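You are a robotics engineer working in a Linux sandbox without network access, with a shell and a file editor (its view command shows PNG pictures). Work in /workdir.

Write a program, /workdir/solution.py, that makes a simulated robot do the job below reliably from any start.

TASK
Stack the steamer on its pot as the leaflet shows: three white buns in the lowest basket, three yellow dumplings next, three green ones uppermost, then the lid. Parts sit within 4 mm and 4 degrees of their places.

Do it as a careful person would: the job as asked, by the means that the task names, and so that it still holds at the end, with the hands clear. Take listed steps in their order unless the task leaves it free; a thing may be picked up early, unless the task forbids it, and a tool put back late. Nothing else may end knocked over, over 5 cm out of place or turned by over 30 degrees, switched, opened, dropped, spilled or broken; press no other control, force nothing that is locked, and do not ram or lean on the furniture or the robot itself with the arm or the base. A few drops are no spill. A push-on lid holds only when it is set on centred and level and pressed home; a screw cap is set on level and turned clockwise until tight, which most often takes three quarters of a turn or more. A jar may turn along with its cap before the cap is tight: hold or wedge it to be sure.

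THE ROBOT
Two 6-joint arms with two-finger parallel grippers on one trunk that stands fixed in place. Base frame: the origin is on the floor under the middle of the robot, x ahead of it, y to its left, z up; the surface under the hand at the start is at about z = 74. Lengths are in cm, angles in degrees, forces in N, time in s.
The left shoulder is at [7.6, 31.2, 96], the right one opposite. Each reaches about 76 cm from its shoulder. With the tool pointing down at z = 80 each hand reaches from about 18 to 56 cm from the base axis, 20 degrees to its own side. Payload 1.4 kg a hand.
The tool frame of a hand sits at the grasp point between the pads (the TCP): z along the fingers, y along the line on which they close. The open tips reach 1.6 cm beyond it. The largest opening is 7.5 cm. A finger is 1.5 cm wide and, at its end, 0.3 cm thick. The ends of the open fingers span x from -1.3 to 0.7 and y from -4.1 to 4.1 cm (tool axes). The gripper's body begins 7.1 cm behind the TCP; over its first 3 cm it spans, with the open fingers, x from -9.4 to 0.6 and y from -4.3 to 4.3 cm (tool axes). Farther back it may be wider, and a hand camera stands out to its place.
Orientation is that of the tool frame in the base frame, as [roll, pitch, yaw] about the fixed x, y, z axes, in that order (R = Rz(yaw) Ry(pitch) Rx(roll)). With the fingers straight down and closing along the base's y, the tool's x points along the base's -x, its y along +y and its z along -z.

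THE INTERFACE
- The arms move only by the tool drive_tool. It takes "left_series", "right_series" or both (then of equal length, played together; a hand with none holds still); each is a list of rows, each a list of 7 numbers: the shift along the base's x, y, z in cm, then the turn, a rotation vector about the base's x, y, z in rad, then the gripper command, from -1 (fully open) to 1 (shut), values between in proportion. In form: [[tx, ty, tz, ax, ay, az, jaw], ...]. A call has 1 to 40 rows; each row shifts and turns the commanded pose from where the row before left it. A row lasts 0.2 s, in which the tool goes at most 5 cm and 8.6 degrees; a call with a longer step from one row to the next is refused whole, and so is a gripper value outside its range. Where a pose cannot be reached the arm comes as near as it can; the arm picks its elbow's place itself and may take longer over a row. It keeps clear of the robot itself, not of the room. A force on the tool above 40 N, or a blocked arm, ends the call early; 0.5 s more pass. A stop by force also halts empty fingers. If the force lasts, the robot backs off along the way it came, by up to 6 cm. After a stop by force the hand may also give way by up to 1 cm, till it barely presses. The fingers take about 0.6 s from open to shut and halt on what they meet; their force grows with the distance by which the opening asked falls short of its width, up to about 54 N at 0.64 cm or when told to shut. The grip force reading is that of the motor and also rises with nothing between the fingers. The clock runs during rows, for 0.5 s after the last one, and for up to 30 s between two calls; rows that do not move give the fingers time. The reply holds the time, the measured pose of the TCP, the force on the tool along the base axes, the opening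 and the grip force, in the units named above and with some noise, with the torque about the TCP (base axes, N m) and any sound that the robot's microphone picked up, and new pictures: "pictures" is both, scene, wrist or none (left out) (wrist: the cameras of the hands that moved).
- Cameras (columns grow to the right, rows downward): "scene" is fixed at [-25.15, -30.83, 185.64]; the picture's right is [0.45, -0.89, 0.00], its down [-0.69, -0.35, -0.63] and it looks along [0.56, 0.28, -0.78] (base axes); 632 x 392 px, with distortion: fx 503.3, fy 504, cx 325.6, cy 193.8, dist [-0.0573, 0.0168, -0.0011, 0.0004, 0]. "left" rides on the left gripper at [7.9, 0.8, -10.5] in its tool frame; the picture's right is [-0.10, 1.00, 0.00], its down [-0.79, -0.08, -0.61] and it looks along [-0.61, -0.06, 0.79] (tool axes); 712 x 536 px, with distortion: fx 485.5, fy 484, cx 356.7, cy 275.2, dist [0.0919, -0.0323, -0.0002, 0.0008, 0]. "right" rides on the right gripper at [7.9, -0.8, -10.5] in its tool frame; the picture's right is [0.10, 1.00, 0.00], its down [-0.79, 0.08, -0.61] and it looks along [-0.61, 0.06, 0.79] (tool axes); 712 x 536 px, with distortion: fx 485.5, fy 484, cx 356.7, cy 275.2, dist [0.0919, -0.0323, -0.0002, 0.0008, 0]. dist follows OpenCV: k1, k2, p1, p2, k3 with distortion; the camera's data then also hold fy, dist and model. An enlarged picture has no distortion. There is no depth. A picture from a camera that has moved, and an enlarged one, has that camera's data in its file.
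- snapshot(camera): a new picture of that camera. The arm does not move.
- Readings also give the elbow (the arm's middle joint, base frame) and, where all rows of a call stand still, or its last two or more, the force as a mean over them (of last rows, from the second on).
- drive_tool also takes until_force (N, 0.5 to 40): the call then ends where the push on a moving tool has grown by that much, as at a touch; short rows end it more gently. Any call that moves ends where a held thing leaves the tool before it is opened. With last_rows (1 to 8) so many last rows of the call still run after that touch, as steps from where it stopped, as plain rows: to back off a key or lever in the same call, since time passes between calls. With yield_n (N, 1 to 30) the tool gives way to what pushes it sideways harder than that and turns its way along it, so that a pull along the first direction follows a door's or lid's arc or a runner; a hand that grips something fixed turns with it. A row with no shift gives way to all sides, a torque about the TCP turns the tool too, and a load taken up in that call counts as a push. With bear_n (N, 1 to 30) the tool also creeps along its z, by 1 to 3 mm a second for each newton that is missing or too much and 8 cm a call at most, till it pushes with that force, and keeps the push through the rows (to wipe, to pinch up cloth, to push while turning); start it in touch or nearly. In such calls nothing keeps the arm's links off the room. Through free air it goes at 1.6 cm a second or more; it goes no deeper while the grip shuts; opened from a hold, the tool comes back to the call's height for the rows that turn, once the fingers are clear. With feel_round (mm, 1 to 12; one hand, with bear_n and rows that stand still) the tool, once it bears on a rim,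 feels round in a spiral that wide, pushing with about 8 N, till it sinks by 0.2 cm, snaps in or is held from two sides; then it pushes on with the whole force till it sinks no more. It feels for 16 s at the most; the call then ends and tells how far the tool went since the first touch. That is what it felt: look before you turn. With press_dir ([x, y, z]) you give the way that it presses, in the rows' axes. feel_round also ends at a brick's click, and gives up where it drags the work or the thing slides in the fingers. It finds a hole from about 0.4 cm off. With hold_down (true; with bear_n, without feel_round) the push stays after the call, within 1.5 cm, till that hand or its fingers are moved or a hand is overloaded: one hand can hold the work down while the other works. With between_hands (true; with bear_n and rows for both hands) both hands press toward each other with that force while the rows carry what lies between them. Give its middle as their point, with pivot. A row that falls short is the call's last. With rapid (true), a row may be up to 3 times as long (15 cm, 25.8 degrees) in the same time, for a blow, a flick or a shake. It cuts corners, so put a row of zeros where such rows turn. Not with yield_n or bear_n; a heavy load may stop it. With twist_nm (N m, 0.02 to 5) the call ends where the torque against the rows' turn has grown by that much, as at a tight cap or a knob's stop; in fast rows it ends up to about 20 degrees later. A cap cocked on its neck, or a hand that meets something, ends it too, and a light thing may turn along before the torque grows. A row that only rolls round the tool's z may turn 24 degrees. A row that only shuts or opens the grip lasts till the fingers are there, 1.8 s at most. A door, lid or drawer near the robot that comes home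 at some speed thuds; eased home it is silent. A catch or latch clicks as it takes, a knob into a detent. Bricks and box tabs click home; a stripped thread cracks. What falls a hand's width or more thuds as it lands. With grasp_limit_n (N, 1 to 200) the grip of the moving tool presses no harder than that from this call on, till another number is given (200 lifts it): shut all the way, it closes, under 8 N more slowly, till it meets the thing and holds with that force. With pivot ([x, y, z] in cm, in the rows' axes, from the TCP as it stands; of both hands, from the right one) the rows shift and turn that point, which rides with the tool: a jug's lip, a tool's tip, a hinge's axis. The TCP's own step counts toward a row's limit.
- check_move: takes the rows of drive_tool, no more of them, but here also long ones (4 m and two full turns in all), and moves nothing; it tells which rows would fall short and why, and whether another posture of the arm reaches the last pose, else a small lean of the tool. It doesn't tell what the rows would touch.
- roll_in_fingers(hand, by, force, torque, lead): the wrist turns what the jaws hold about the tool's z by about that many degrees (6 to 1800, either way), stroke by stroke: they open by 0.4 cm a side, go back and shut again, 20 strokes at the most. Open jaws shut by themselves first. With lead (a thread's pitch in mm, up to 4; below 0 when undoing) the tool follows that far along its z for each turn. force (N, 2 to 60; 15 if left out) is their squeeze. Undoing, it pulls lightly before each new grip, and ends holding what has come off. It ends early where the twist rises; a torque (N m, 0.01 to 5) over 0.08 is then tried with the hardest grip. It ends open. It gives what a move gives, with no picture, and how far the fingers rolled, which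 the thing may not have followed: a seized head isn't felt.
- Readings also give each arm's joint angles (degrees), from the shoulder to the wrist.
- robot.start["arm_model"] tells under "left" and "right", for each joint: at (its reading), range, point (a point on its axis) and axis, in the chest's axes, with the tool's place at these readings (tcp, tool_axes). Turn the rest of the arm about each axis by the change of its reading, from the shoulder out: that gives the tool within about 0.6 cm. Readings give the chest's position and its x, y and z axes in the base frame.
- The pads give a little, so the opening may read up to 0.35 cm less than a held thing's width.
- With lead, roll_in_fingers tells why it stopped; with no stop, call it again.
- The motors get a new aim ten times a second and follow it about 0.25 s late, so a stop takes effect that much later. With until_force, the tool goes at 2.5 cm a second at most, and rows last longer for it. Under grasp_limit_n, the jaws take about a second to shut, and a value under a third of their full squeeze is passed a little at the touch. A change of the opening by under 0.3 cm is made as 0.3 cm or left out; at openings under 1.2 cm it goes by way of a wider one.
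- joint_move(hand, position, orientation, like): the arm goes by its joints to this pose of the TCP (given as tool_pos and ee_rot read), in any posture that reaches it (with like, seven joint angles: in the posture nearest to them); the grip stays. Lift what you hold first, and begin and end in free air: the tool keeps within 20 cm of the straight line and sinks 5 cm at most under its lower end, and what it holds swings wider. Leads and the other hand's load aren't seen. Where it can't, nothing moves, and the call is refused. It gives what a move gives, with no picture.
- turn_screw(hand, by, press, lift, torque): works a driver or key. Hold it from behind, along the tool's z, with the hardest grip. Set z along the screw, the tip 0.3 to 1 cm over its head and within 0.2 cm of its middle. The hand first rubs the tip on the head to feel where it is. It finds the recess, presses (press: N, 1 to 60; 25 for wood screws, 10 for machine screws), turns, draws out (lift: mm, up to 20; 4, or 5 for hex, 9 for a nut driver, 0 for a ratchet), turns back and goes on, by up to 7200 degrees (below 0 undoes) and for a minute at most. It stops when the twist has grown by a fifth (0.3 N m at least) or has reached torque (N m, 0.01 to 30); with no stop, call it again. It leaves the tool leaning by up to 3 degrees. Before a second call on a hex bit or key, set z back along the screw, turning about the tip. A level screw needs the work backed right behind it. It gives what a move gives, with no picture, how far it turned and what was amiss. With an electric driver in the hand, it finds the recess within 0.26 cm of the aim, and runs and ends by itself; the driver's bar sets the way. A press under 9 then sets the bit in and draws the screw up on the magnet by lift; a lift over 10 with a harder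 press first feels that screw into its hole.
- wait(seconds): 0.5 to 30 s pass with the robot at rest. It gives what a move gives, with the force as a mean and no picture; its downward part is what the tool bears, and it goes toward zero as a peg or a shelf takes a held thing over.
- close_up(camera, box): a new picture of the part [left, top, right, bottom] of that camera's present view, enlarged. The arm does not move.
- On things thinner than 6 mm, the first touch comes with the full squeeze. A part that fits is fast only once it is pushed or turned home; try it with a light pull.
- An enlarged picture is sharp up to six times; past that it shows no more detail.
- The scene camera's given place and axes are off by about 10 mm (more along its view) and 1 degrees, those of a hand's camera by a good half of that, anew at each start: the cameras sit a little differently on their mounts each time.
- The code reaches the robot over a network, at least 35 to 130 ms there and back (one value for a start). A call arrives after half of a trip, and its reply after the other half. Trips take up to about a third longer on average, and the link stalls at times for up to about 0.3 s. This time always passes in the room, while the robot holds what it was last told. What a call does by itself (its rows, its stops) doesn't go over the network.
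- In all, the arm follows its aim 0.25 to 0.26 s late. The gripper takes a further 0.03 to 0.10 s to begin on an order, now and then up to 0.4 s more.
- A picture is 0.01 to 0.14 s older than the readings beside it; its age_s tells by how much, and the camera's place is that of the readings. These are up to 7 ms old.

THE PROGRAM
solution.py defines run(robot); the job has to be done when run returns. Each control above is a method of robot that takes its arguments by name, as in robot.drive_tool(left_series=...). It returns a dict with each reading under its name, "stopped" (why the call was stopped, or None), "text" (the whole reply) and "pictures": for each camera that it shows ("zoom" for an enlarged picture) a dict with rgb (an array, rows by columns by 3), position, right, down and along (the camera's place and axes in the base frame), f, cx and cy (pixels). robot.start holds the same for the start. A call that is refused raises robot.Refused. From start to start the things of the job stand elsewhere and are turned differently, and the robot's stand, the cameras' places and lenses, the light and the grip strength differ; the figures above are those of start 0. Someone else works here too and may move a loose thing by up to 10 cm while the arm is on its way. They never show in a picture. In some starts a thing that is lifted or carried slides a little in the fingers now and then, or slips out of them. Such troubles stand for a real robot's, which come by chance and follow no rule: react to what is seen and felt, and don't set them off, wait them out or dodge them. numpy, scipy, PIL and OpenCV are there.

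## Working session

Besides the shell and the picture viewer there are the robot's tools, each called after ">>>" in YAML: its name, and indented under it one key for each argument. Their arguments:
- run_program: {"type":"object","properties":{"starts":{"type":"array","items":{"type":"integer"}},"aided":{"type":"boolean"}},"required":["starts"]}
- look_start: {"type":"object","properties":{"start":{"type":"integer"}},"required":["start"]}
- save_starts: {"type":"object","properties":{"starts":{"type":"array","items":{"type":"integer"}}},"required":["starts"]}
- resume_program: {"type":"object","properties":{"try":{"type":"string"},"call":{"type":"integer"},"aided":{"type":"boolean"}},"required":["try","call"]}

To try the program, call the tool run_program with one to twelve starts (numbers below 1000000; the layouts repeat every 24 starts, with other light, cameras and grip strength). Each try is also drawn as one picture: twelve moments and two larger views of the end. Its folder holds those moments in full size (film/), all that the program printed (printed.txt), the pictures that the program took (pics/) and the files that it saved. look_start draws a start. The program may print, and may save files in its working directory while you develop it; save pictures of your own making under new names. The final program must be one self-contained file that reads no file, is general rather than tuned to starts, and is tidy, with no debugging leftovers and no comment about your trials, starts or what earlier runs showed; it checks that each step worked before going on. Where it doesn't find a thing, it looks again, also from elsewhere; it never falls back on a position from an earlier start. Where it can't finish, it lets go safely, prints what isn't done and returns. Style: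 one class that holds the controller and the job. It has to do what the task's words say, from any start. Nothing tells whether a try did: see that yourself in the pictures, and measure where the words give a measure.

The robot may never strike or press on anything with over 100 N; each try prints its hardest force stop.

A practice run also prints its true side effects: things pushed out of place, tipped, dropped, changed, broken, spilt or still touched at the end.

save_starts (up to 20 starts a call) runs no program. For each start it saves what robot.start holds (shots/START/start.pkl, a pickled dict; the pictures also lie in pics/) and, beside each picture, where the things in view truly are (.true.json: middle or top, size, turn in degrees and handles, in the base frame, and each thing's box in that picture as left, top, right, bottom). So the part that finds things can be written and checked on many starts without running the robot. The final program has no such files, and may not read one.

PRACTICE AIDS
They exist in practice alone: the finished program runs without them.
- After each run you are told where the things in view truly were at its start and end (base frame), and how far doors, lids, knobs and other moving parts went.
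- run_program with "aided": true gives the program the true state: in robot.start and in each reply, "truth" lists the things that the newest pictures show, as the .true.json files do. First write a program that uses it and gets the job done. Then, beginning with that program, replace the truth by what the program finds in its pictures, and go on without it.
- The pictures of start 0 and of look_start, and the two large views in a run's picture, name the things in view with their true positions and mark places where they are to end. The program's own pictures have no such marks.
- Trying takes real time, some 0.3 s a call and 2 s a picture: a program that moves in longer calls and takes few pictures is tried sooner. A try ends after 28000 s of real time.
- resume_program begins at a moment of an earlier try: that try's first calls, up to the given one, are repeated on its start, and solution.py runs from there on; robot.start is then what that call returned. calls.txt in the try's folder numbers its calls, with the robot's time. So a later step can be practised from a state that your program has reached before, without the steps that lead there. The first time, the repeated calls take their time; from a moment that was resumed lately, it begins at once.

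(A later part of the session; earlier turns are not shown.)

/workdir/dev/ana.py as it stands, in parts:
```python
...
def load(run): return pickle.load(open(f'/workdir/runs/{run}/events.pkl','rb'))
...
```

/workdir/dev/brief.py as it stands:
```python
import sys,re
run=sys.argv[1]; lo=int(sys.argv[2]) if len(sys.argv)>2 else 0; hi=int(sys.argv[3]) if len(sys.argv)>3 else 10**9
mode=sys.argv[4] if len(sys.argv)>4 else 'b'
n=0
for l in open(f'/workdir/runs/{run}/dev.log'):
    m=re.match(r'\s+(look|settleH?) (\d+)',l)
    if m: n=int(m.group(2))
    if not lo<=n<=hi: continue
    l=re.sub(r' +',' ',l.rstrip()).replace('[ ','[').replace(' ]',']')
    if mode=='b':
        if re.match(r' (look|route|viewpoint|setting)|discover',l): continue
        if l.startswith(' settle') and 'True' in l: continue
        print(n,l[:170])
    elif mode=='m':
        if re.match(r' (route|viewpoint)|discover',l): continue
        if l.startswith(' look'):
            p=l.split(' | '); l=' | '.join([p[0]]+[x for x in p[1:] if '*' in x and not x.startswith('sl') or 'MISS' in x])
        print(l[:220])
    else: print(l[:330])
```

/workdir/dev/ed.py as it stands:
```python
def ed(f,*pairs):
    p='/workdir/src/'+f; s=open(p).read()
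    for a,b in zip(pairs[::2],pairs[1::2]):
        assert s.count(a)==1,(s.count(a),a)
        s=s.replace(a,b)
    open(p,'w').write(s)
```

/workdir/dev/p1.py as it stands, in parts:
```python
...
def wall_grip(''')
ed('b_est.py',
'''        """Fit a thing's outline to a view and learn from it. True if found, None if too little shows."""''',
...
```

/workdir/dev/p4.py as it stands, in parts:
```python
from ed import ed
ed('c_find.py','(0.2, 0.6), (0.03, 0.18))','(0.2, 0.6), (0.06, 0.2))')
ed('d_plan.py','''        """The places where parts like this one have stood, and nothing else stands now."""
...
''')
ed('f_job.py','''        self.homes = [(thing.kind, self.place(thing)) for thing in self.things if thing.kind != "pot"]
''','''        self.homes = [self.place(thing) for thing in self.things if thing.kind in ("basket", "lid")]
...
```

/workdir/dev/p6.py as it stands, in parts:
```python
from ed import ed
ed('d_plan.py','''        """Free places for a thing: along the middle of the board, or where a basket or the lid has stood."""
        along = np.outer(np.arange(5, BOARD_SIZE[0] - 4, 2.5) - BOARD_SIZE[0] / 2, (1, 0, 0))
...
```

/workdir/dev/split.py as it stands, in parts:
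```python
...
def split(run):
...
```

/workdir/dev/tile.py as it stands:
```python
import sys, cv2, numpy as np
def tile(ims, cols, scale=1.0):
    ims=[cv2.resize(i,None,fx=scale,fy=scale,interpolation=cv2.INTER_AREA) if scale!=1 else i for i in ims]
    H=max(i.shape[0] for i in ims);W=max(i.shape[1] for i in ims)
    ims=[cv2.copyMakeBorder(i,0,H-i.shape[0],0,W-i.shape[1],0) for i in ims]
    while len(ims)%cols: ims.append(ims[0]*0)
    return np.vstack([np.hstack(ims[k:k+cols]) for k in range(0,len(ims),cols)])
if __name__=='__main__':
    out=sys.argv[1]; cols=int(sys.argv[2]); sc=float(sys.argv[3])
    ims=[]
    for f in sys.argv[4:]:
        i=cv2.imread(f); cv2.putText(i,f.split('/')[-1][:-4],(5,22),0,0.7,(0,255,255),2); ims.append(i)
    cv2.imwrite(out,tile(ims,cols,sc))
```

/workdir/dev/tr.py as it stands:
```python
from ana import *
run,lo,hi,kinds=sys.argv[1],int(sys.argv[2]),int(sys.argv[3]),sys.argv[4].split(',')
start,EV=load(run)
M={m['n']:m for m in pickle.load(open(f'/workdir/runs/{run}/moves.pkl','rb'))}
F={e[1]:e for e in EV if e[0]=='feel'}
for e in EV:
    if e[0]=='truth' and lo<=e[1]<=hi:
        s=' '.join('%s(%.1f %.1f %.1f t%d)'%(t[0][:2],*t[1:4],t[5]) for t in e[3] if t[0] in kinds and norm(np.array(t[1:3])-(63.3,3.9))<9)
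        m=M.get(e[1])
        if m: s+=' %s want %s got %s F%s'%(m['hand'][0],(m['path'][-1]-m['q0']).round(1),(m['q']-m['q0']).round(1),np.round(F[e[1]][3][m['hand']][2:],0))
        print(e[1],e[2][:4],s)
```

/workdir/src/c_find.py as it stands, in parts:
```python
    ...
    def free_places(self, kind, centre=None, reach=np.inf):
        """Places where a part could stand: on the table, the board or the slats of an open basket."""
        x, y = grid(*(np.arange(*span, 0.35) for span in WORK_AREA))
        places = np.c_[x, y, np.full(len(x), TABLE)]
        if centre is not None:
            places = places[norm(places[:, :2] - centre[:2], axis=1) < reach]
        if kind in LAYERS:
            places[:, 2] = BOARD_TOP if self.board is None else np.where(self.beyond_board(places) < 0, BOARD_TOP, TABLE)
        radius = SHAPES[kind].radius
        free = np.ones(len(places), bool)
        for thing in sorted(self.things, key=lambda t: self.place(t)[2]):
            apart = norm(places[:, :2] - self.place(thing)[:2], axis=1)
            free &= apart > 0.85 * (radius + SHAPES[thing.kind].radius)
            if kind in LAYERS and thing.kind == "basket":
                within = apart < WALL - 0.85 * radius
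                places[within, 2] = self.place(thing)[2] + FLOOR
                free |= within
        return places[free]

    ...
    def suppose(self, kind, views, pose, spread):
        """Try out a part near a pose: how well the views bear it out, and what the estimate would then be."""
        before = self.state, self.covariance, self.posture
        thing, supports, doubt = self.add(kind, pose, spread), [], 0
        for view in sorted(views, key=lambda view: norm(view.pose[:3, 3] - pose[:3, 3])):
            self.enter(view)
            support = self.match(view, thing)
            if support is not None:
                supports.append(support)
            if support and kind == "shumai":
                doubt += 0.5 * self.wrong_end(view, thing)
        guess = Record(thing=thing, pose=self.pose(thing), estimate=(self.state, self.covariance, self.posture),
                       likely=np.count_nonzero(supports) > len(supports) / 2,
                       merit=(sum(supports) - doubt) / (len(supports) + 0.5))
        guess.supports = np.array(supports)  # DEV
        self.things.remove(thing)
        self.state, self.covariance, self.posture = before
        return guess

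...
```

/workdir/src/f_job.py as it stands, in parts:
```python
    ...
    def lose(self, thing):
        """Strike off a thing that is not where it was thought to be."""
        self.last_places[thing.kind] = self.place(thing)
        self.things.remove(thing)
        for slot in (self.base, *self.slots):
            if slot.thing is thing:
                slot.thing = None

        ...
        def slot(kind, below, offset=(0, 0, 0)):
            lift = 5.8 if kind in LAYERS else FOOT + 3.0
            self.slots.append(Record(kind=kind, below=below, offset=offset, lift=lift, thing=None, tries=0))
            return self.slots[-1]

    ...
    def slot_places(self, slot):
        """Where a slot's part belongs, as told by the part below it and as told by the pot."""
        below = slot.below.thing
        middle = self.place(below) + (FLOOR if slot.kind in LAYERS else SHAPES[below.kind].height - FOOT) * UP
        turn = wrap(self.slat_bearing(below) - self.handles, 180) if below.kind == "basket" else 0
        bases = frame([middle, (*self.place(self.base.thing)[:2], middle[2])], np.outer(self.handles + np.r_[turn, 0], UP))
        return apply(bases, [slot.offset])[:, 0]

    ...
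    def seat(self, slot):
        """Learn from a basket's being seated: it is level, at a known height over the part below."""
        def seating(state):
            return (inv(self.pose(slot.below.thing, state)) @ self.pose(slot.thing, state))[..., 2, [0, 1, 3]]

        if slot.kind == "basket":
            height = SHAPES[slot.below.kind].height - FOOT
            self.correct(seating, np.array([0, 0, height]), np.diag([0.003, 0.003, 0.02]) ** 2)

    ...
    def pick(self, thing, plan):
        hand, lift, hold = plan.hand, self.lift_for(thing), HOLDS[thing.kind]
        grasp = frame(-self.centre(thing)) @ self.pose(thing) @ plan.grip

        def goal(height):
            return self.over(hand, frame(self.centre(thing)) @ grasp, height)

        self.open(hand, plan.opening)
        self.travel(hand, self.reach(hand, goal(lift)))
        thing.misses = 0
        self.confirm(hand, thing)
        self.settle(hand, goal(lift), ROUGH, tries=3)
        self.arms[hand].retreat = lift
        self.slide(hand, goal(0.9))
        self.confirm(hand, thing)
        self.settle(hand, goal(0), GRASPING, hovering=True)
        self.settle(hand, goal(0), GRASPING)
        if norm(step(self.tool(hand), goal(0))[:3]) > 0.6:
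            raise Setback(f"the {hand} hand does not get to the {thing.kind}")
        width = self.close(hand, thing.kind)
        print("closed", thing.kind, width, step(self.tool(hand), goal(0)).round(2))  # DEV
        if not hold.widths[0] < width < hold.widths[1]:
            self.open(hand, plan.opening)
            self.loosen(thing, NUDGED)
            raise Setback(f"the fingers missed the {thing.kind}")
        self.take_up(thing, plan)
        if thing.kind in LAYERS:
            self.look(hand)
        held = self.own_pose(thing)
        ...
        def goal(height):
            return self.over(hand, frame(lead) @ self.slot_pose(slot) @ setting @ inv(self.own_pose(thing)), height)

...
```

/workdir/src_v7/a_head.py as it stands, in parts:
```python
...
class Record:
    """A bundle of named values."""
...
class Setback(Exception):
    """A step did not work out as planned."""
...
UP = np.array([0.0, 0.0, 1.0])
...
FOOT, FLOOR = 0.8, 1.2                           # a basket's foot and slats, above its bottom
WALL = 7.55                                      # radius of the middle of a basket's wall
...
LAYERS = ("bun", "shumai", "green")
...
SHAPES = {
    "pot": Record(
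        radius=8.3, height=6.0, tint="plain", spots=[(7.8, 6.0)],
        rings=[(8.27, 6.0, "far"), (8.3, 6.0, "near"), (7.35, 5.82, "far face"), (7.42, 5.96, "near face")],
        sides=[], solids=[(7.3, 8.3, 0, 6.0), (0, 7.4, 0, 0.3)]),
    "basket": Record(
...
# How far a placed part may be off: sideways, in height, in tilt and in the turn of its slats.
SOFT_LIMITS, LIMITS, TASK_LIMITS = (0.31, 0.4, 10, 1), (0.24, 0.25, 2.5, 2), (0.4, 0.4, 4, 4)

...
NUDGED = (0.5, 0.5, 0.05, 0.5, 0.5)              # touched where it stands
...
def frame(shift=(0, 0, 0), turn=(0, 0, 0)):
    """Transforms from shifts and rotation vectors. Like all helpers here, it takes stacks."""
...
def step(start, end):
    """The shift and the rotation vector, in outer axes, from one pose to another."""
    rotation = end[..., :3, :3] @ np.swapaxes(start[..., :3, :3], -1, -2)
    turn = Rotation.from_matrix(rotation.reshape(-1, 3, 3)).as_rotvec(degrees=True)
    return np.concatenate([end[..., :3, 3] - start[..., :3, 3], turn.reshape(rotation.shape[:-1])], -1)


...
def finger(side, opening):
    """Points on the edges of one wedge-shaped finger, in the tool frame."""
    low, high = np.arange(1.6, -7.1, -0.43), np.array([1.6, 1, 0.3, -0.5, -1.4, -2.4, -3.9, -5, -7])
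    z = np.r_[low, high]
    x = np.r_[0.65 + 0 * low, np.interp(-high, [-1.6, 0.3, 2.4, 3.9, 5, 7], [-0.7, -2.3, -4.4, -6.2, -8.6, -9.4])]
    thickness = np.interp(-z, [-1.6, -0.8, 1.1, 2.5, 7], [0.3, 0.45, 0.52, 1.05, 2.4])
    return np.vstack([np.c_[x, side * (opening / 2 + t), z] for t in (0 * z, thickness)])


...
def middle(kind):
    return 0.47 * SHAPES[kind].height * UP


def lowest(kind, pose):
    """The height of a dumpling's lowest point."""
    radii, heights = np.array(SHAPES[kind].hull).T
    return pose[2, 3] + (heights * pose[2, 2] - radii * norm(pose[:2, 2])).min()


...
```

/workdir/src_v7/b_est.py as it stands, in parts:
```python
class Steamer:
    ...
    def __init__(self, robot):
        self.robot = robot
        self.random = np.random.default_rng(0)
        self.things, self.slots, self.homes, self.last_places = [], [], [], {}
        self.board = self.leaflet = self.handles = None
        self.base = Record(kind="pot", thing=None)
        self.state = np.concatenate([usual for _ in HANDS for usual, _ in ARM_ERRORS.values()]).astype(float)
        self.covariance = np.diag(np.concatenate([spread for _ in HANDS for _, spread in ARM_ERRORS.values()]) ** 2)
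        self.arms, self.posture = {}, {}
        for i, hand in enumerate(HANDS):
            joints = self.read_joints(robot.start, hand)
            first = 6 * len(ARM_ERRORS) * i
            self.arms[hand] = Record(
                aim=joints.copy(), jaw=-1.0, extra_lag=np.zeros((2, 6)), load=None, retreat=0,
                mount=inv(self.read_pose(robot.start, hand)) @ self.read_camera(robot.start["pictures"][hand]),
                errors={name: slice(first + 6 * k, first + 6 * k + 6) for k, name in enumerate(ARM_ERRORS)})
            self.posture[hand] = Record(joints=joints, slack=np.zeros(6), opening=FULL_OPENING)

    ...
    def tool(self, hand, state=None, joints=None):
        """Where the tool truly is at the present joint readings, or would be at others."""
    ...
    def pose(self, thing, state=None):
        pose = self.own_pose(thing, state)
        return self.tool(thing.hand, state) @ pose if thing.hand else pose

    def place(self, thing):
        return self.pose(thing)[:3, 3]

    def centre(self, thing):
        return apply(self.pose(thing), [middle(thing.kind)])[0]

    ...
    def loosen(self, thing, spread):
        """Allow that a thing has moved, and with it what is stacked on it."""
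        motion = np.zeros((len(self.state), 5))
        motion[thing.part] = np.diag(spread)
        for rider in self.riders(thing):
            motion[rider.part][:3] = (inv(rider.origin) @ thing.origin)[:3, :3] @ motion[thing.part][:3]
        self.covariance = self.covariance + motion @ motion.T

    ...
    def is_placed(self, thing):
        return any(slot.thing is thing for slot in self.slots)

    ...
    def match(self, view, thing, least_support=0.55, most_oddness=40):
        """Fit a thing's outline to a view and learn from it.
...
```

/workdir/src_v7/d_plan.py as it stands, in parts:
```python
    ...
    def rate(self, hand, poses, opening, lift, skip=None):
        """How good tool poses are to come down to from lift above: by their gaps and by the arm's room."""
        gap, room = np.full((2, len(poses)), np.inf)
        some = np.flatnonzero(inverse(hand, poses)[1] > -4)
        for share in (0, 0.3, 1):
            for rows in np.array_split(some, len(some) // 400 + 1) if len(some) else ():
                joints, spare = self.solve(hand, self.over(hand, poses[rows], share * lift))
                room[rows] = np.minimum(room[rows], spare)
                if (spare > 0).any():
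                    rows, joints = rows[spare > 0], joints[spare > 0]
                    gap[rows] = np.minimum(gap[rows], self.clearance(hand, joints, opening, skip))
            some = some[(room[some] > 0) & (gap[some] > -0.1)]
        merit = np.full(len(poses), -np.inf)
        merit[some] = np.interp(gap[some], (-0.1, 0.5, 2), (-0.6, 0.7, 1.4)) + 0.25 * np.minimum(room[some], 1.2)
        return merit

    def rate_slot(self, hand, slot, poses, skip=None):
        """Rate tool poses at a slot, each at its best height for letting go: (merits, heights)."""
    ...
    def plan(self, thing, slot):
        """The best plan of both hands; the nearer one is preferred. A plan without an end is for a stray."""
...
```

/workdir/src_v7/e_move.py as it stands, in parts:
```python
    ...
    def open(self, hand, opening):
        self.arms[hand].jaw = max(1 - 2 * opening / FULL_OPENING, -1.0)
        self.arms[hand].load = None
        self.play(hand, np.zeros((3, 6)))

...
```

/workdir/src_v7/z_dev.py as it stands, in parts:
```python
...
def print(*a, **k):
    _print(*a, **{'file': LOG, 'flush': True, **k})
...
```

```bash
cd /workdir/dev; ls -lt g*.py | head -20; for f in g4.py g5.py g6.py; do echo "== $f"; cat $f; done; for v in 3 4 5 6; do grep -h '"shumai": Record(height' ../src_v$v/a_head.py; done; for b in 028_start0 029_start1 031_start26 032_start0 032_start2 033_start25; do grep -h '"shumai": Record(height' ../runs/$b/solution.py; done
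```

```text
-rw-r--r-- 1 agent agent 1324 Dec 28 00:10 gauge.py
-rw-r--r-- 1 agent agent 3089 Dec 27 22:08 g6.py
-rw-r--r-- 1 agent agent  445 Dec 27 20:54 gr9.py
-rw-r--r-- 1 agent agent 2708 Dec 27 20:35 g5.py
-rw-r--r-- 1 agent agent  573 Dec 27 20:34 gr8.py
-rw-r--r-- 1 agent agent  413 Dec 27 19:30 gr7.py
-rw-r--r-- 1 agent agent  544 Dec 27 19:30 gr6.py
-rw-r--r-- 1 agent agent  544 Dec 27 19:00 gr5.py
-rw-r--r-- 1 agent agent 1748 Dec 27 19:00 g4.py
-rw-r--r-- 1 agent agent  798 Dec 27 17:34 gr4.py
-rw-r--r-- 1 agent agent 2472 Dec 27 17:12 g3.py
-rw-r--r-- 1 agent agent  484 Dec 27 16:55 gr3.py
-rw-r--r-- 1 agent agent 2498 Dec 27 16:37 g2.py
-rw-r--r-- 1 agent agent  311 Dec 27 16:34 gr2.py
-rw-r--r-- 1 agent agent  306 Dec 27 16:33 gr.py
-rw-r--r-- 1 agent agent  507 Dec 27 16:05 g1.py
-rw-r--r-- 1 agent agent  703 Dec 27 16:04 grip.py
-rw-r--r-- 1 agent agent  331 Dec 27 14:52 g0.py
== g4.py

def EXPERIMENT(S):
    R = S.robot; out = []
    group = int(R.start['left_tool_pos'][0] * 100 + R.start['right_tool_pos'][1] * 100) % 6
    S.lay_out(); S.survey()
    for i, thing in enumerate(sorted(S.of_kind('green'), key=lambda t: -S.place(t)[1])):
        best = None
        for hand in HANDS:
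            grips = body_grip('green', np.arange(0, 360, 6.0), 45, 0)
            m = S.rate(hand, S.pose(thing) @ grips, 6.3, LIFT, thing)
            if best is None or m.max() > best[0]: best = m.max(), hand, grips[m.argmax()]
        _, hand, grip = best
        goal = lambda h: S.over(hand, S.pose(thing) @ grip, h)
        S.open(hand, 6.3); S.travel(hand, S.reach(hand, goal(LIFT))); S.look(hand); S.settle(hand, goal(LIFT), ROUGH, tries=3)
        S.slide(hand, goal(0.9)); S.look(hand); S.settle(hand, goal(0), GRASPING, hovering=True); S.settle(hand, goal(0), GRASPING)
        def go(w, n=1, **k):
            r = R.drive_tool(**{hand + '_series': [[0, 0, 0, 0, 0, 0, max(1 - 2 * w / 7.5, -1)]] * n}, **k)
            go.r = r
            return (r[hand + '_gripper_width'], r[hand + '_grip_force'], bool(r['stopped']), r['clock'])
        for k in range(36):
            strategy = 'ABCD'[(k + i) % 4]
            start, limit, rows = dict(A=(4.5, 2, 14), B=(6.2, 2, 18), C=(6.2, 3, 18), D=(5.3, 1, 18))[strategy]
            c = [go(start + S.random.uniform(-.2, .2), 3)]
            c += [go(0, rows, grasp_limit_n=limit), go(0, 1)]
            out.append((strategy, c, i))
            if min(x[0] for x in c) < 2.7: break
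        go(6.3, 3); S.take_in(go.r); S.realign(hand, go.r)
        S.arms[hand].jaw = 1 - 2 * 6.3 / 7.5
        S.arms[hand].retreat = LIFT; S.withdraw(hand)
        pickle.dump(out, open('grips.pkl', 'wb'))
== g5.py

def EXPERIMENT(S):
    R = S.robot; out = []
    group = int(R.start['left_tool_pos'][0] * 100 + R.start['right_tool_pos'][1] * 100) % 4
    S.lay_out(); S.survey()
    S.has_lost_load = lambda hand: False
    for i, thing in enumerate(sorted(S.of_kind('shumai'), key=lambda t: -S.place(t)[1])):
        strategy = 'abcd'[(group + i) % 4]
        limit, roll = dict(a=(5, -10), b=(4, -10), c=(4, 0), d=(4, -10))[strategy]
        best = None
        for hand in HANDS:
            grips = body_grip('shumai', np.arange(0, 360, 6.0), 36, roll)
            m = S.rate(hand, S.pose(thing) @ grips, 6, LIFT, thing)
            if best is None or m.max() > best[0]: best = m.max(), hand, grips[m.argmax()]
        _, hand, grip = best
        def true():
            c = [t for t in R.last['truth'] if 'shumai' in t['name']]
            return min(c, key=lambda t: norm(np.array(t['centre'][:2]) - S.place(thing)[:2]))
        shift = np.zeros(3)
        goal = lambda h: S.over(hand, frame(shift) @ S.pose(thing) @ grip, h)
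        def note(tag):
            t = true(); r = R.last
            c.append((tag, r[hand + '_gripper_width'], r[hand + '_grip_force'], S.tool(hand)[2, 3] - t['centre'][2], t['tilt'], r['clock'], R.n))
        S.open(hand, 6); S.travel(hand, S.reach(hand, goal(LIFT))); S.look(hand); S.settle(hand, goal(LIFT), ROUGH, tries=3)
        S.slide(hand, goal(0.9)); S.look(hand); first = np.array(true()['centre'])
        print('strategy', strategy, first)
        for k in range(14):
            c = []; out.append((strategy, i, c))
            try:
                shift = (np.array(true()['centre']) - first) * (1, 1, 0)
                if norm(shift) > 1.5 or true()['tilt'] > 20: break
                S.settle(hand, goal(0), (0.25, 0.25, 0.25, 4, 4, 4), tries=3)
                S.arms[hand].jaw = 1.0
                S.play(hand, np.zeros((18, 6)), grasp_limit_n=limit); note('close')
                if strategy == 'b':
                    S.play(hand, np.zeros((3, 6)), grasp_limit_n=2); note('then')
                if strategy == 'd':
                    S.arms[hand].jaw = 1 - 2 * (S.posture[hand].opening - 0.1) / 7.5
                    S.play(hand, np.zeros((3, 6))); note('then')
                down = S.posture[hand].joints
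                S.slide(hand, S.over(hand, S.tool(hand), LIFT)); note('up')
                S.drive(hand, [down], 0.8); note('down')
                S.open(hand, 6)
            except Setback as s:
                note('setback'); S.open(hand, 6)
            if min(x[1] for x in c) < 2.75 and min(x[1] for x in c) > 1: break
        S.open(hand, 6); S.arms[hand].retreat = LIFT; S.withdraw(hand)
        pickle.dump(out, open('grips.pkl', 'wb'))
== g6.py

def EXPERIMENT(S):
    R = S.robot
    seed = int(abs(R.start['left_tool_pos'][0] * 100 + R.start['right_tool_pos'][1] * 100)); rng = np.random.default_rng(seed)
    steps = S.lay_out(); S.survey(); S.complete(steps[0])
    def true(kind, place):
        c = [t for t in R.last['truth'] if KIND.get(t['name']) == kind]
        t = min(c, key=lambda t: norm(np.array(t['centre'][:2]) - place[:2] - S.gauge[:2]))
        return np.r_[np.array(t['centre']) - S.gauge, t['tilt']].round(1)
    for trial in range(5):
        kind = LAYERS[(seed + trial) % 3]
        thing = min(S.of_kind(kind), key=lambda t: norm(S.place(t) - (40, 10, 75)))
        print('=== TRIAL', trial, kind, R.n)
        try:
            grips = body_grip(kind, np.arange(0, 360, 6.0), np.array([54, 48, 42])[:, None], 0).reshape(-1, 4, 4)
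            ms = [S.rate(h, S.pose(thing) @ grips, 6, LIFT, thing) for h in HANDS]
            k = int(ms[1].max() > ms[0].max() + .3); hand = HANDS[k]
            S.pick(thing, Record(hand=hand, opening=6, grip=grips[np.argmax(np.minimum(ms[k], .7) - .001 * np.arange(len(grips)))], tipping=np.eye(4), end=None))
            for _ in range(200):
                place = S.place(S.base.thing) + (rng.uniform(-22, -4), rng.uniform(-12, 16), 0); place[2] = 76
                if apply(inv(S.board), [place])[0, 1] * np.sign(apply(inv(S.board), [S.place(S.base.thing)])[0, 1]) < 0: continue
                if any(norm((S.place(t) - place)[:2]) < SHAPES[t.kind].radius + 2.8 for t in S.things if t is not thing): continue
                poses = tool_pose(place + 5 * UP, rng.uniform(0, 360, 40), rng.uniform(-62, -50 if kind != 'shumai' else -20, 40))
                m = S.rate(hand, poses, 6, LIFT, thing)
                if m.max() > .7: break
            pose = poses[m.argmax()]
            S.travel(hand, S.reach(hand, S.over(hand, pose, LIFT))); S.slide(hand, pose); S.arms[hand].retreat = LIFT
            S.open(hand, 6); S.lose(thing); S.withdraw(hand)
            print('dropped at', place.round(1), true(kind, place))
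            for cycle in range(5):
                known = list(S.things); S.recover()
                new = [t for t in S.things if t not in known and t.kind == kind]
                thing = new[-1] if new else thing
                print('FOUND', cycle, kind, R.n, S.centre(thing).round(1), 'tilt %.0f' % np.degrees(np.arccos(min(1, S.pose(thing)[2, 2]))), 'true', true(kind, S.centre(thing)))
                if S.pose(thing)[2, 2] > .98 and S.beyond_board(S.place(thing)[None])[0] < -1: break
                plan = max([S.plan_stray(h, thing) for h in HANDS], key=lambda p: p.merit)
                print('plan', plan.hand, round(plan.merit + 3, 2), plan.opening, {k: float(v) for k, v in plan.note.items()})
                if not np.isfinite(plan.merit): break
                try:
                    S.pick(thing, plan); S.put_aside(plan.hand)
                except Setback as s: print('SETBACK', s)
        except (Setback, Impasse) as s:
            print('FAILED', s)
            if isinstance(s, Impasse): break
            S.recover()
    "shumai": Record(height=2.1, pinch=(0.3, 0, 0.85), width=3.2, loose=4.15, force=2, mass=0.02),
    "shumai": Record(height=2.1, pinch=(0.3, 0, 0.85), widths=(2.0, 3.8), loose=4.15, force=4, mass=0.02),
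    "shumai": Record(height=2.1, pinch=(0.3, 0, 0.85), widths=(2.0, 3.8), loose=4.15, force=4, mass=0.02),
    "shumai": Record(height=2.1, pinch=(0.3, 0, 0.85), widths=(2.0, 3.8), loose=4.15, force=4, mass=0.02),
    "shumai": Record(height=2.1, pinch=(0.3, 0, 0.85), width=3.2, loose=4.15, force=2, mass=0.02),
    "shumai": Record(height=2.1, pinch=(0.3, 0, 0.85), widths=(2.0, 3.8), loose=4.15, force=4, mass=0.02),
    "shumai": Record(height=2.1, pinch=(0.3, 0, 0.85), widths=(2.0, 3.8), loose=4.15, force=4, mass=0.02),
    "shumai": Record(height=2.1, pinch=(0.3, 0, 0.85), widths=(2.0, 3.8), loose=4.15, force=4, mass=0.02),
    "shumai": Record(height=2.1, pinch=(0.3, 0, 0.85), widths=(2.0, 3.8), loose=4.15, force=4, mass=0.02),grep: ../runs/032_start0/solution.py: No such file or directory
```

```bash
cd /workdir/runs; for d in 029_* 031_* 033_* 035_*; do python3 - $d <<'E'
import sys,re,numpy as np
d=sys.argv[1]; out=[]
for l in open(d+'/dev.log'):
    m=re.match(r'reviewed (basket|lid) \[(.*?)\]',l)
    if m:
        v=np.array(m.group(2).split(),float)
        if (v>=(0.24,0.25,2.5,2)).any(): out.append(m.group(1)[0]+str(v))
if out: print(d,*out)
E
done; cat 0{29,31,33,35}_*/dev.log | grep -c "reviewed basket";  cat 0{29,31,33,35}_*/dev.log | python3 -c "
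import sys,re,numpy as np
v=[float(re.match(r'reviewed \w+ \[ *([\d.]+)',l).group(1)) for l in sys.stdin if re.match('reviewed (bun|shumai|green)',l)]
print(len(v),np.percentile(v,[50,90,95,98]),sum(np.array(v)>.31))"
```

```text
029_start5 b[0.08 0.   0.2  3.56] b[0.28 0.01 0.25 0.12] b[0.16 0.04 0.19 2.63] b[0.26 0.08 0.19 0.77]
029_start7 b[0.12 0.01 0.22 2.75]
029_start9 b[0.24 0.   0.25 0.01]
031_start31 l[0.29 0.02 0.29 0.  ] l[0.27 0.02 0.17 0.  ] l[0.31 0.05 0.35 0.  ] l[0.25 0.02 0.28 0.  ]
033_start28 l[0.19 0.26 2.49 0.  ]
035_start45 b[0.32 0.21 0.2  0.7 ] b[0.32 0.48 0.44 0.68] b[0.33 0.38 0.35 0.33] b[0.32 0.3  0.52 0.34]
035_start48 b[0.61 0.43 4.39 0.8 ]
035_start50 l[0.25 0.06 0.1  0.  ]
147
489 [0.17  0.3   0.35  0.612] 42
```

```bash
cd /workdir/dev; python3 tr.py 035_start27 466 486 bun | grep -v -E "chec|wait" | cut -c1-220 | sed 's/bu(6[0-9.]* [12].[0-9] 82.1 t0) //g'; python3 brief.py 035_start27 440 612 f | grep -E "discover|plan stray|closed|look (47|51|55|59|60)" | cut -c1-250; python3 tile.py t.png 3 0.7 ../runs/035_start27/v{448,453,457,461,472}.jpg 2>&1 | tail -1; ls ../runs/035_start27/v4*.jpg
```

```text
466 snap bu(59.9 2.0 82.1 t0) bu(58.2 6.6 82.1 t146)
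467 driv bu(59.9 2.0 82.1 t0) bu(58.2 6.6 82.1 t146) l want [ 0.   0.   0.  -1.7  0.  -1.7] got [-0.   0.2 -0.5  0.2  0.  -0.6] F[-9.  1. -1.]
468 driv bu(59.9 2.0 82.1 t0) bu(58.2 6.6 82.1 t146) l want [ 0.   0.   0.  -1.5  0.  -1. ] got [-0.  -0.1  0.2 -0.1  0.  -1.4] F[-5.  1. -1.]
469 driv bu(59.9 2.0 82.1 t0) bu(58.2 6.6 82.1 t146) l want [ 0.   0.   0.  -1.3  0.   0. ] got [-0.  -0.3  0.6 -1.4 -0.  -0. ] F[ 8. -0. -0.]
470 driv bu(65.9 0.8 82.1 t0) bu(58.7 6.5 82.1 t146) l want [-0.   6.9 -3.4 -1.3 -0.5  1. ] got [ 0.1  6.  -5.5 -0.7  1.9  2.5] F[-17.   1.   7.]
472 snap bu(65.9 0.8 82.1 t0) bu(58.7 6.5 82.1 t146)
473 driv bu(66.1 0.8 82.1 t0) bu(58.9 6.4 82.1 t146) l want [-0.8 -0.8  0.  -1.1 -3.  -3.9] got [-0.8 -1.2  0.8 -0.4 -2.2 -4. ] F[10.  1. -3.]
474 driv bu(66.1 0.8 82.1 t0) bu(58.9 6.4 82.1 t146) l want [ 0.   0.   0.  -0.4 -1.2  0. ] got [ 0.1  0.2 -0.3  0.2 -0.3  0.1] F[ 1.  1. -0.]
475 driv bu(66.1 0.8 82.1 t0) bu(58.9 6.4 82.1 t146) l want [ 0.   0.   0.  -0.4 -1.   0. ] got [ 0.   0.1 -0.1  0.1 -0.2  0.1] F[-3.  1.  0.]
476 driv bu(66.1 0.8 82.1 t0) bu(58.9 6.4 82.1 t146) l want [ 0.   0.   0.  -0.3 -0.8  0. ] got [ 0.1  0.1 -0.1  0.1 -0.2  0.3] F[-3.  0. -1.]
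477 driv bu(66.1 0.8 82.1 t0) bu(58.9 6.4 82.1 t146) l want [ 0.   0.   0.  -0.3 -0.7  0. ] got [-0.  -0.3  0.6 -0.3 -0.  -0. ] F[ 6.  0. -1.]
478 driv bu(66.1 0.8 82.1 t0) bu(58.9 6.4 82.1 t146) l want [ 0.   0.   0.  -0.3 -0.7 -0.7] got [-0.   0.4 -0.8  0.4 -0.1 -0.1] F[-5.  1. -0.]
479 driv bu(66.1 0.7 82.1 t0) bu(58.9 6.5 82.1 t146) l want [ 0.   3.6  0.   0.5 -0.7  0. ] got [ 0.1  0.4  0.2 -0.3  1.   0.4] F[-10.   1.   9.]
480 driv bu(66.1 0.7 82.1 t0) bu(58.9 6.4 82.1 t146) l want [ 0.   3.3  0.   0.7 -1.5  0. ] got [ 0.3  1.8 -3.   1.7  1.8  0.8] F[-15.   1.   9.]
481 driv bu(66.1 0.7 82.1 t0) bu(58.9 6.4 82.1 t146) l want [ 0.   2.9  0.   1.5 -2.7  0. ] got [ 0.1  0.3 -0.5  0.4  0.3  0.3] F[-12.   1.   9.]
482 driv bu(66.1 0.7 82.1 t0) bu(58.9 6.4 82.1 t146) l want [ 0.   2.9  0.   1.5 -2.9  0. ] got [ 0.1  0.7 -1.3  0.9  0.4  0.4] F[-13.   2.  10.]
483 driv bu(66.1 0.7 82.1 t0) bu(58.9 6.4 82.1 t146) l want [-0.4  2.8  0.   1.7 -3.2  0. ] got [-0.1  0.3 -0.6  0.2 -0.   0.1] F[-14.   3.   9.]
484 driv bu(66.1 0.7 82.1 t0) bu(59.0 6.4 82.1 t146) l want [-0.3  2.8  0.   1.9 -3.1  0. ] got [-0.   1.4 -3.   2.1  0.1  0.4] F[-14.   4.  10.]
485 driv bu(66.1 0.7 82.1 t0) bu(59.0 6.4 82.1 t146) l want [  1.4 -11.7  10.5  -4.6   2.1   1.4] got [  1.1 -11.6  10.9  -3.8   1.2   0.1] F[ 6. -2. -4.]
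486 driv bu(66.1 0.7 82.1 t0) bu(59.0 6.4 82.1 t146)
discover bun [59.05 7.2 80.41] 0.58 | 0.42 0/169 g0.0 | 0.64 148/161 g0.1 | 0.62 150/127 g0.2 | 0.62 129/151 g0.1 | 0.61 75/-37 g-0.2 [0.78 0.75 0.9]
plan stray bun [58.6 6.5 82.4] left -5.72 6.5 {'head': np.float64(90.0), 'tilt': np.float64(-48.0), 'roll': np.int64(0), 'askew': np.float64(30.0), 'put': np.float64(-2.73), 'cost': 0}
 look 472 l t975 4 | ba 0.51/20 e[-0.39 0.12 -0.03] tl0/0 | ba 0.97/5 e[-0.39 0.12 -0.03] tl0/0 | bu 0.81/7 e[-0.36 0.06 0.19] tl146/146 | bu 0.85/1 e[-0.43 0.14 -0.08] tl0/0 | bu 0.90/4 e[-0.38 0.17 -0.06] tl0/0
plan stray bun [58.6 6.5 82.4] left -5.72 6.5 {'head': np.float64(90.0), 'tilt': np.float64(-48.0), 'roll': np.int64(0), 'askew': np.float64(31.0), 'put': np.float64(-2.69), 'cost': 0}
plan stray bun [58.7 6.5 82.4] left -5.57 6.5 {'head': np.float64(30.0), 'tilt': np.float64(60.0), 'roll': np.int64(-20), 'askew': np.float64(46.0), 'put': np.float64(-3.47), 'cost': 0}
 look 513 l t1081 1 |
closed bun 3.89 [-0.12 -0.17 -0.24 -0.91 2.8 -1.14]
discover bun [60.45 6.85 80.44] 0.56 | 0.34 0/-154 g0.0 | 0.70 79/-35 g-0.1 | 0.68 118/134 g0.0 | 0.63 122/127 g0.1 | 0.63 127/142 g0.0 [0.84 0.7 0.94 0.92]
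plan stray bun [60.5 6.3 82.7] right -6.71 6.5 {'head': np.float64(52.5), 'tilt': np.float64(56.0), 'roll': np.int64(0), 'askew': np.float64(-78.0), 'put': np.float64(-3.95), 'cost': 0}
 look 554 r t1168 2 | ba 0.92/19 e[0.6 -0.4 0.01] tl0/0
 look 557 r t1173 2 |
closed bun 3.61 [0.29 -0.52 -0.23 -1.9 0.15 -1.51]
 look 590 r t1233 7 | ba 0.95/1 e[0.94 -0.74 0.02] tl0/0 | bu 0.95/1 e[0.98 -0.67 -0.04] tl0/0 | bu 0.92/3 e[1.06 -0.68 -0.05] tl0/0 | sl 0.0 sh0.69 n2778 est -0.3
discover bun [60.8 6.15 80.45] 0.48 | 0.77 0/-168 g0.0 | 0.72 122/166 g0.1 | 0.69 120/172 g0.0 | 0.60 110/-178 g-0.2 | 0.55 75/-12 g-0.1 [0.81 0.88 0.83 0.95]
 look 590 r t1233 8 | ba 0.96/1 e[0.94 -0.74 0.01] tl0/0 | bu 0.95/1 e[0.99 -0.68 -0.05] tl1/0 | bu 1.00/1 e[0.98 -0.73 0.01] tl0/0 | bu 0.92/2 e[1.06 -0.68 -0.06] tl1/0 | sl 0.1 sh0.69 n2786 est -0.2
plan stray bun [61.6 1.3 82.] left -4.56 5.5 {'head': np.float64(337.5), 'tilt': np.float64(40.0), 'roll': np.int64(-20), 'askew': np.float64(-13.0), 'put': np.float64(-1.01), 'cost': 0.3}
 look 597 l t1252 2 | ba 0.78/1 e[0.94 -0.74 0.01] tl0/0 | bu 0.92/3 e[1.06 -0.68 -0.07] tl0/0
 look 601 l t1259 1 | ba 0.91/27 e[1.02 -0.71 -0.] tl1/0 | ba 0.88/4 e[1.02 -0.71 -0.] tl1/0
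../runs/035_start27/v406.jpg
../runs/035_start27/v409.jpg
../runs/035_start27/v416.jpg
../runs/035_start27/v421.jpg
../runs/035_start27/v423.jpg
../runs/035_start27/v439.jpg
../runs/035_start27/v444.jpg
../runs/035_start27/v448.jpg
../runs/035_start27/v453.jpg
../runs/035_start27/v457.jpg
../runs/035_start27/v461.jpg
../runs/035_start27/v466.jpg
../runs/035_start27/v472.jpg
../runs/035_start27/v490.jpg
../runs/035_start27/v494.jpg
```

```bash
cd /workdir/dev; grep -n -B8 -A3 "does not get" ../runs/035_start43/dev.log | grep -v -E "route|viewpoint" | cut -c1-230; python3 brief.py 035_start45 319 340 f | grep -v -E "route|viewpoint"| cut -c1-200; python3 - <<'E'
from ana import *
def tr(run,lo,hi,near):
    start,EV=load(run); M={m['n']:m for m in pickle.load(open(f'/workdir/runs/{run}/moves.pkl','rb'))}; F={e[1]:e for e in EV if e[0]=='feel'}
    for e in EV:
        if e[0]=='truth' and lo<=e[1]<=hi and e[1] in F:
            s=' '.join('%s(%.1f %.1f %.1f t%d)'%(t[0][:2],*t[1:4],t[5]) for t in e[3] if norm(np.array(t[1:3])-near)<4)
            m=M.get(e[1])
            if m: s+=' %s q %s want %s got %s'%(m['hand'][0],m['q0'].round(),(m['path'][-1]-m['q0']).round(1),(m['q']-m['q0']).round(1))
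            print(e[1],s,F[e[1]][3]['left'])
tr('035_start45',327,345,(62.3,26))
E
```

```text
325-plan green [47.6 19.6 75.2] left -0.38 6.3 tilt 39.0 incline -15.0 lean 0.0 heads 30.0 -39.0
328-   look 476 l t933 1 | gr 0.95/0 e[-0.16 -0.18 -0.05] tl0/0
329-   settle 476 True 0 [ 0.12  0.16 -0.11 -0.61  0.05  0.73] -> [ 0.12  0.16 -0.11 -0.61  0.05  0.73]
330-   look 479 l t936 1 | gr 0.90/0 e[-0.15 -0.18 -0.05] tl0/0
331-   settleH 480 True 1 [ 0.75 -0.41 -0.   -0.65 -0.51  0.1 ] -> [ 0.14  0.04 -0.    0.51  0.89  0.44]
332-   settle 486 False 6 [-0.09  0.12 -0.54  0.76  1.6   0.44] -> [-0.53  0.06 -0.45  0.58  2.42  0.16]
333:the left hand does not get to the green
334-plan green [47.6 19.6 75.2] left -0.39 6.3 tilt 39.0 incline -15.0 lean 0.0 heads 30.0 -39.0
 look 319 l t544 7 | ba 0.85/26 e[-0.14 -0.18 -0.08] tl1/0 | ba 0.92/11 e[-0.14 -0.18 -0.08] tl1/0 | sl 6.0 sh0.91 n4340 est 5.8
discover bun [62.2 26.1 75.2] 0.67 | 0.72 0/146 g0.0 | 0.56 123/-23 g-1.3 | 0.56 141/-48 g-1.2 | 0.56 170/-91 g-1.3 | 0.56 12/-35 g-0.5 [0.78 0.95 0.72 0.78]
 look 319 l t544 8 | ba 0.89/7 e[-0.07 -0.42 -0.11] tl0/0 | sl 6.3 sh0.91 n4319 est 5.9
plan bun [62.3 26. 75.2] left 1.53 6.9 tilt 57.0 incline 0.0 lean 0.0 heads -66.0 -56.0
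 look 326 l t562 2 | bu 0.82/11 e[-2.54 -0.41 0.11] tl0/0
 settle 328 True 2 [0.37 -0.21 0.19 -0.36 0.31 -0.] -> [0.24 -0.01 0.01 -0.28 0.29 -0.06]
 look 331 l t568 1 | bu 0.79/9 e[-2.54 -0.41 0.1] tl0/0
 settleH 332 True 1 [0.19 0.19 0. 0.59 0.2 0.1] -> [-0.09 0.01 0. 0.02 0.61 -0.05]
 settle 338 False 6 [-0.47 -0.08 -1.24 -0.27 1.87 -0.05] -> [0.21 -0.02 0.03 0.27 -0.31 -0.14]
closed bun 3.94 [0.2 -0.02 0.01 0.3 -0.3 -0.13]
327 bu(64.2 24.1 76.9 t0) l q [ 6. 67. 51. 41. 56. 70.] want [-0.2  0.   0.  -1.2  0.   0. ] got [-0.1 -0.1 -0.  -1.6 -0.   0. ] (6.78, 0.1, 5.2, 2.8, 0.4)
328 bu(64.2 24.1 76.9 t0) l q [ 6. 67. 51. 39. 56. 70.] want [-0.2  0.   0.   0.5  0.  -1.2] got [-0.2 -0.1  0.   1.4  0.  -0.6] (6.78, 0.1, -8.0, -0.8, -1.6)
329 bu(64.2 24.1 76.9 t0) l q [ 6. 67. 51. 41. 56. 69.] want [-0.2  6.  -6.7  3.4 -0.5  0.1] got [-0.2  5.7 -6.2  2.6 -0.   0.1] (6.78, 0.1, -16.2, -2.7, 2.6)
330 bu(64.2 24.1 76.9 t0) (6.78, 0.1, -15.4, -4.1, 2.1)
332 bu(64.2 24.1 76.9 t0) l q [ 6. 73. 45. 44. 56. 70.] want [ 0.   0.   0.  -0.6 -0.6  0. ] got [ 0.1  0.1 -0.8 -0.1 -0.5 -0. ] (6.78, 0.0, 1.7, 0.9, 0.1)
333 bu(64.2 24.1 76.9 t0) l q [ 6. 73. 44. 44. 55. 70.] want [0.  1.2 0.  0.4 0.  0. ] got [ 0.   0.8  0.   0.1  0.  -0. ] (6.78, 0.1, -3.0, -1.3, 2.3)
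334 bu(64.2 24.1 76.9 t0) l q [ 6. 73. 44. 44. 55. 70.] want [-0.6  0.   0.   0.8 -2.   0. ] got [-0.4 -0.1  0.   0.7 -1.9 -0.1] (6.78, 0.0, 3.8, 1.6, -2.0)
335 bu(64.2 24.1 76.9 t0) l q [ 6. 73. 44. 44. 53. 69.] want [ 0.5  0.6  0.  -0.3  1.4  0. ] got [ 0.4  0.1  0.3 -1.1  1.2  0.1] (6.78, 0.1, -4.7, -0.9, 3.2)
336 bu(64.2 24.1 76.9 t0) l q [ 6. 73. 44. 43. 55. 70.] want [-0.5  0.   0.   0.9 -0.9  0. ] got [-0.4  0.4 -0.   0.8 -0.6 -0.1] (6.78, 0.1, 2.8, 1.2, -1.7)
337 bu(64.2 24.1 76.9 t0) l q [ 6. 74. 44. 44. 54. 70.] want [ 0.6  0.   0.  -0.4  1.5  0. ] got [ 0.6  0.  -0.1 -0.8  1.5  0.1] (6.78, 0.0, 10.8, 1.9, -1.8)
338 bu(64.2 24.1 76.9 t0) l q [ 6. 74. 44. 43. 55. 70.] want [0.  0.  0.  0.6 0.  0. ] got [-0.1 -0.1 -0.   1.3 -0.1 -0. ] (6.78, 0.1, -6.7, -1.7, -0.4)
339 bu(63.7 23.8 76.9 t0) (3.94, 2.0, -0.4, -0.2, 0.0)
340 bu(63.7 23.8 76.9 t0) (3.94, 2.6, 0.0, -0.2, 0.8)
342 bu(63.9 23.7 80.8 t3) l q [ 6. 74. 44. 45. 55. 70.] want [ 0.2 -6.6  6.  -2.6  0.9 -0.1] got [ 0.1 -7.1  6.1 -2.9  0.9 -0.6] (3.94, 2.8, 7.1, 0.6, -3.0)
344  l q [ 6. 67. 50. 42. 56. 69.] want [-24.1  -5.7   1.6 -30.4 -18.8 -43.7] got [-24.1  -5.8   1.3 -30.  -18.4 -43.2] (3.94, 1.4, 1.2, 0.1, 2.8)
345  (3.94, 2.3, 1.0, 0.2, 2.5)
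```

```bash
cd /workdir/dev; python3 - <<'E'
from ed import ed
ed('a_head.py','''    low, high = np.arange(1.6, -7.1, -0.43), np.array([1.6, 1, 0.3, -0.5, -1.4, -2.4, -3.9, -5, -7])
''','''    low, high = np.arange(1.6, -7.1, -0.43), np.r_[np.arange(1.6, -5, -0.4), -5, -6, -7]
''','''SOFT_LIMITS, LIMITS, TASK_LIMITS = (0.31, 0.4, 10, 1), (0.24, 0.25, 2.5, 2), (0.4, 0.4, 4, 4)''',
'''SOFT_LIMITS, LIMITS, TASK_LIMITS = (0.31, 0.4, 10, 1), (0.28, 0.28, 2.5, 2.3), (0.4, 0.4, 4, 4)''',
'''def lowest(kind, pose):''','''def seat_height(kind, below):
    """How far above a pot's or basket's bottom a part rests in or on it."""
    return FLOOR if kind in LAYERS else SHAPES[below].height - FOOT


def lowest(kind, pose):''')
ed('c_find.py','''"""Places where a part could stand: on the table, the board or the slats of an open basket."""''',
'''"""Places where a part could stand: on the table, on the board, in a basket or on top of the stack."""''',
'''            if kind in LAYERS and thing.kind == "basket":
                within = apart < WALL - 0.85 * radius
                places[within, 2] = self.place(thing)[2] + FLOOR
''','''            stacked = thing is self.base.thing or self.is_placed(thing)
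            if thing.kind in ("pot", "basket") and (stacked or kind in LAYERS):
                within = apart < WALL - 0.85 * radius
                places[within, 2] = self.place(thing)[2] + seat_height(kind, thing.kind)
''',
'''        guess = Record(thing=thing, pose=self.pose(thing), estimate=(self.state, self.covariance, self.posture),
                       likely=np.count_nonzero(supports) > len(supports) / 2,
                       merit=(sum(supports) - doubt) / (len(supports) + 0.5))
''','''        new = all(norm(self.centre(other) - self.centre(thing)) > 2.5 for other in self.things if other is not thing)
        guess = Record(thing=thing, pose=self.pose(thing), estimate=(self.state, self.covariance, self.posture),
                       likely=new and np.count_nonzero(supports) > len(supports) / 2,
                       merit=new * (sum(supports) - doubt) / (len(supports) + 0.5))
''')
ed('f_job.py','''        middle = self.place(below) + (FLOOR if slot.kind in LAYERS else SHAPES[below.kind].height - FOOT) * UP
''','''        seat = self.place(below) + seat_height(slot.kind, below.kind) * UP
''','''        bases = frame([middle, (*self.place(self.base.thing)[:2], middle[2])], np.outer(self.handles + np.r_[turn, 0], UP))
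''','''        bases = frame([seat, (*self.place(self.base.thing)[:2], seat[2])], np.outer(self.handles + np.r_[turn, 0], UP))
''','''            height = SHAPES[slot.below.kind].height - FOOT
''','''            height = seat_height(slot.kind, slot.below.kind)
''',
'''        if norm(step(self.tool(hand), goal(0))[:3]) > 0.6:
            raise''','''        if norm(step(self.tool(hand), goal(0))[:3]) > 0.6:
            self.failures.append(goal(0))
            self.loosen(thing, NUDGED)
            raise''',
'''            self.open(hand, plan.opening)
            self.loosen(thing, NUDGED)
            raise Setback(f"the fingers missed''','''            self.failures.append(goal(0))
            self.open(hand, plan.opening)
            self.lose(thing)
            raise Setback(f"the fingers missed''')
ed('b_est.py','self.things, self.slots, self.homes, self.last_places = [], [], [], {}','self.things, self.slots, self.homes, self.failures, self.last_places = [], [], [], [], {}')
ed('d_plan.py','''        return merit

    def rate_slot''','''        for failure in self.failures:
            merit -= 0.5 * (abs(step(failure, poses)) < (1.5, 1.5, 1.5, 20, 20, 20)).all(1)
        return merit

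    def rate_slot''')
E
cat t26.py; cat t25.py | head -50
```

```text
from t25 import *
import rep,time
S,views,kind,centre,true=case('cases/034_2_514.pkl')
t=S.discover(kind,views,1,centre,3,RESTS[kind])[0]
rep.print=say
pot=S.place(S.base.thing); say(S.centre(t),pot,norm((S.centre(t)-pot)[:2]))
def show():
    t0=time.time(); P=[S.plan_stray(h,t) for h in HANDS]; p=max(P,key=lambda p:p.merit)
    say(S.centre(t).round(1),p.hand,'%.2f'%(p.merit+3),{k:float(v) for k,v in p.note.items()},'%.1fs'%(time.time()-t0))
show()
S.add('basket',frame(pot+(0,0,10.2)),STANDING)
for ang in (110,130,150,170,190,210,230):
    c=pot+9.5*level(ang); c[2]=75.8
    S.reset(t,frame(c,90*level(ang))@frame(-middle(kind)),TUMBLED); show()
from rep import *
import rep
def case(f):
    d,vs,kind,centre,true=pickle.load(open(f,'rb'))
    S=Steamer.__new__(Steamer); S.__dict__.update(d); views=[]
    for hand,posture,pic,pose,clear in vs:
        v=S.develop(hand,pic); v.posture,v.pose,v.clear,v.rgb=posture,pose,clear,pic['rgb']; views.append(v)
    return S,views,kind,centre,true
def one(f):
    S,views,kind,centre,true=case(f)
    found=S.discover(kind,views,1,centre,3,RESTS[kind])
    if not found: return f+' NOT FOUND'
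    T=lambda g:np.degrees(np.arccos(min(g.pose[2,2],1)))
    G=sorted(S.guesses,key=lambda g:-g.merit); b=G[0]
    other=[g for g in G if g.pose[:3,2]@b.pose[:3,2]<.8][0]
    e=apply(b.pose,[(0,0,SHAPES[kind].height/2)])[0]-true[:3]
    return '%s %-6s true %3.0f | %.2f %3.0f g%+.2f e%s | next %.2f %3.0f/%+4.0f g%+.2f %s'%(f[10:-4].ljust(6),kind,true[3],b.merit,T(b),getattr(b,'gap',0),e.round(1),other.merit,T(other),wrap(bearing(other.pose[:3,2])-bearing(b.pose[:3,2])),getattr(other,'gap',0),'WRONG' if abs(T(b)-true[3])>15 else '')
if __name__=='__main__':
    from multiprocessing import Pool
    with Pool(2) as P:
        for s in P.map(one,sorted(glob.glob('cases/*.pkl')),1): say(s)
```

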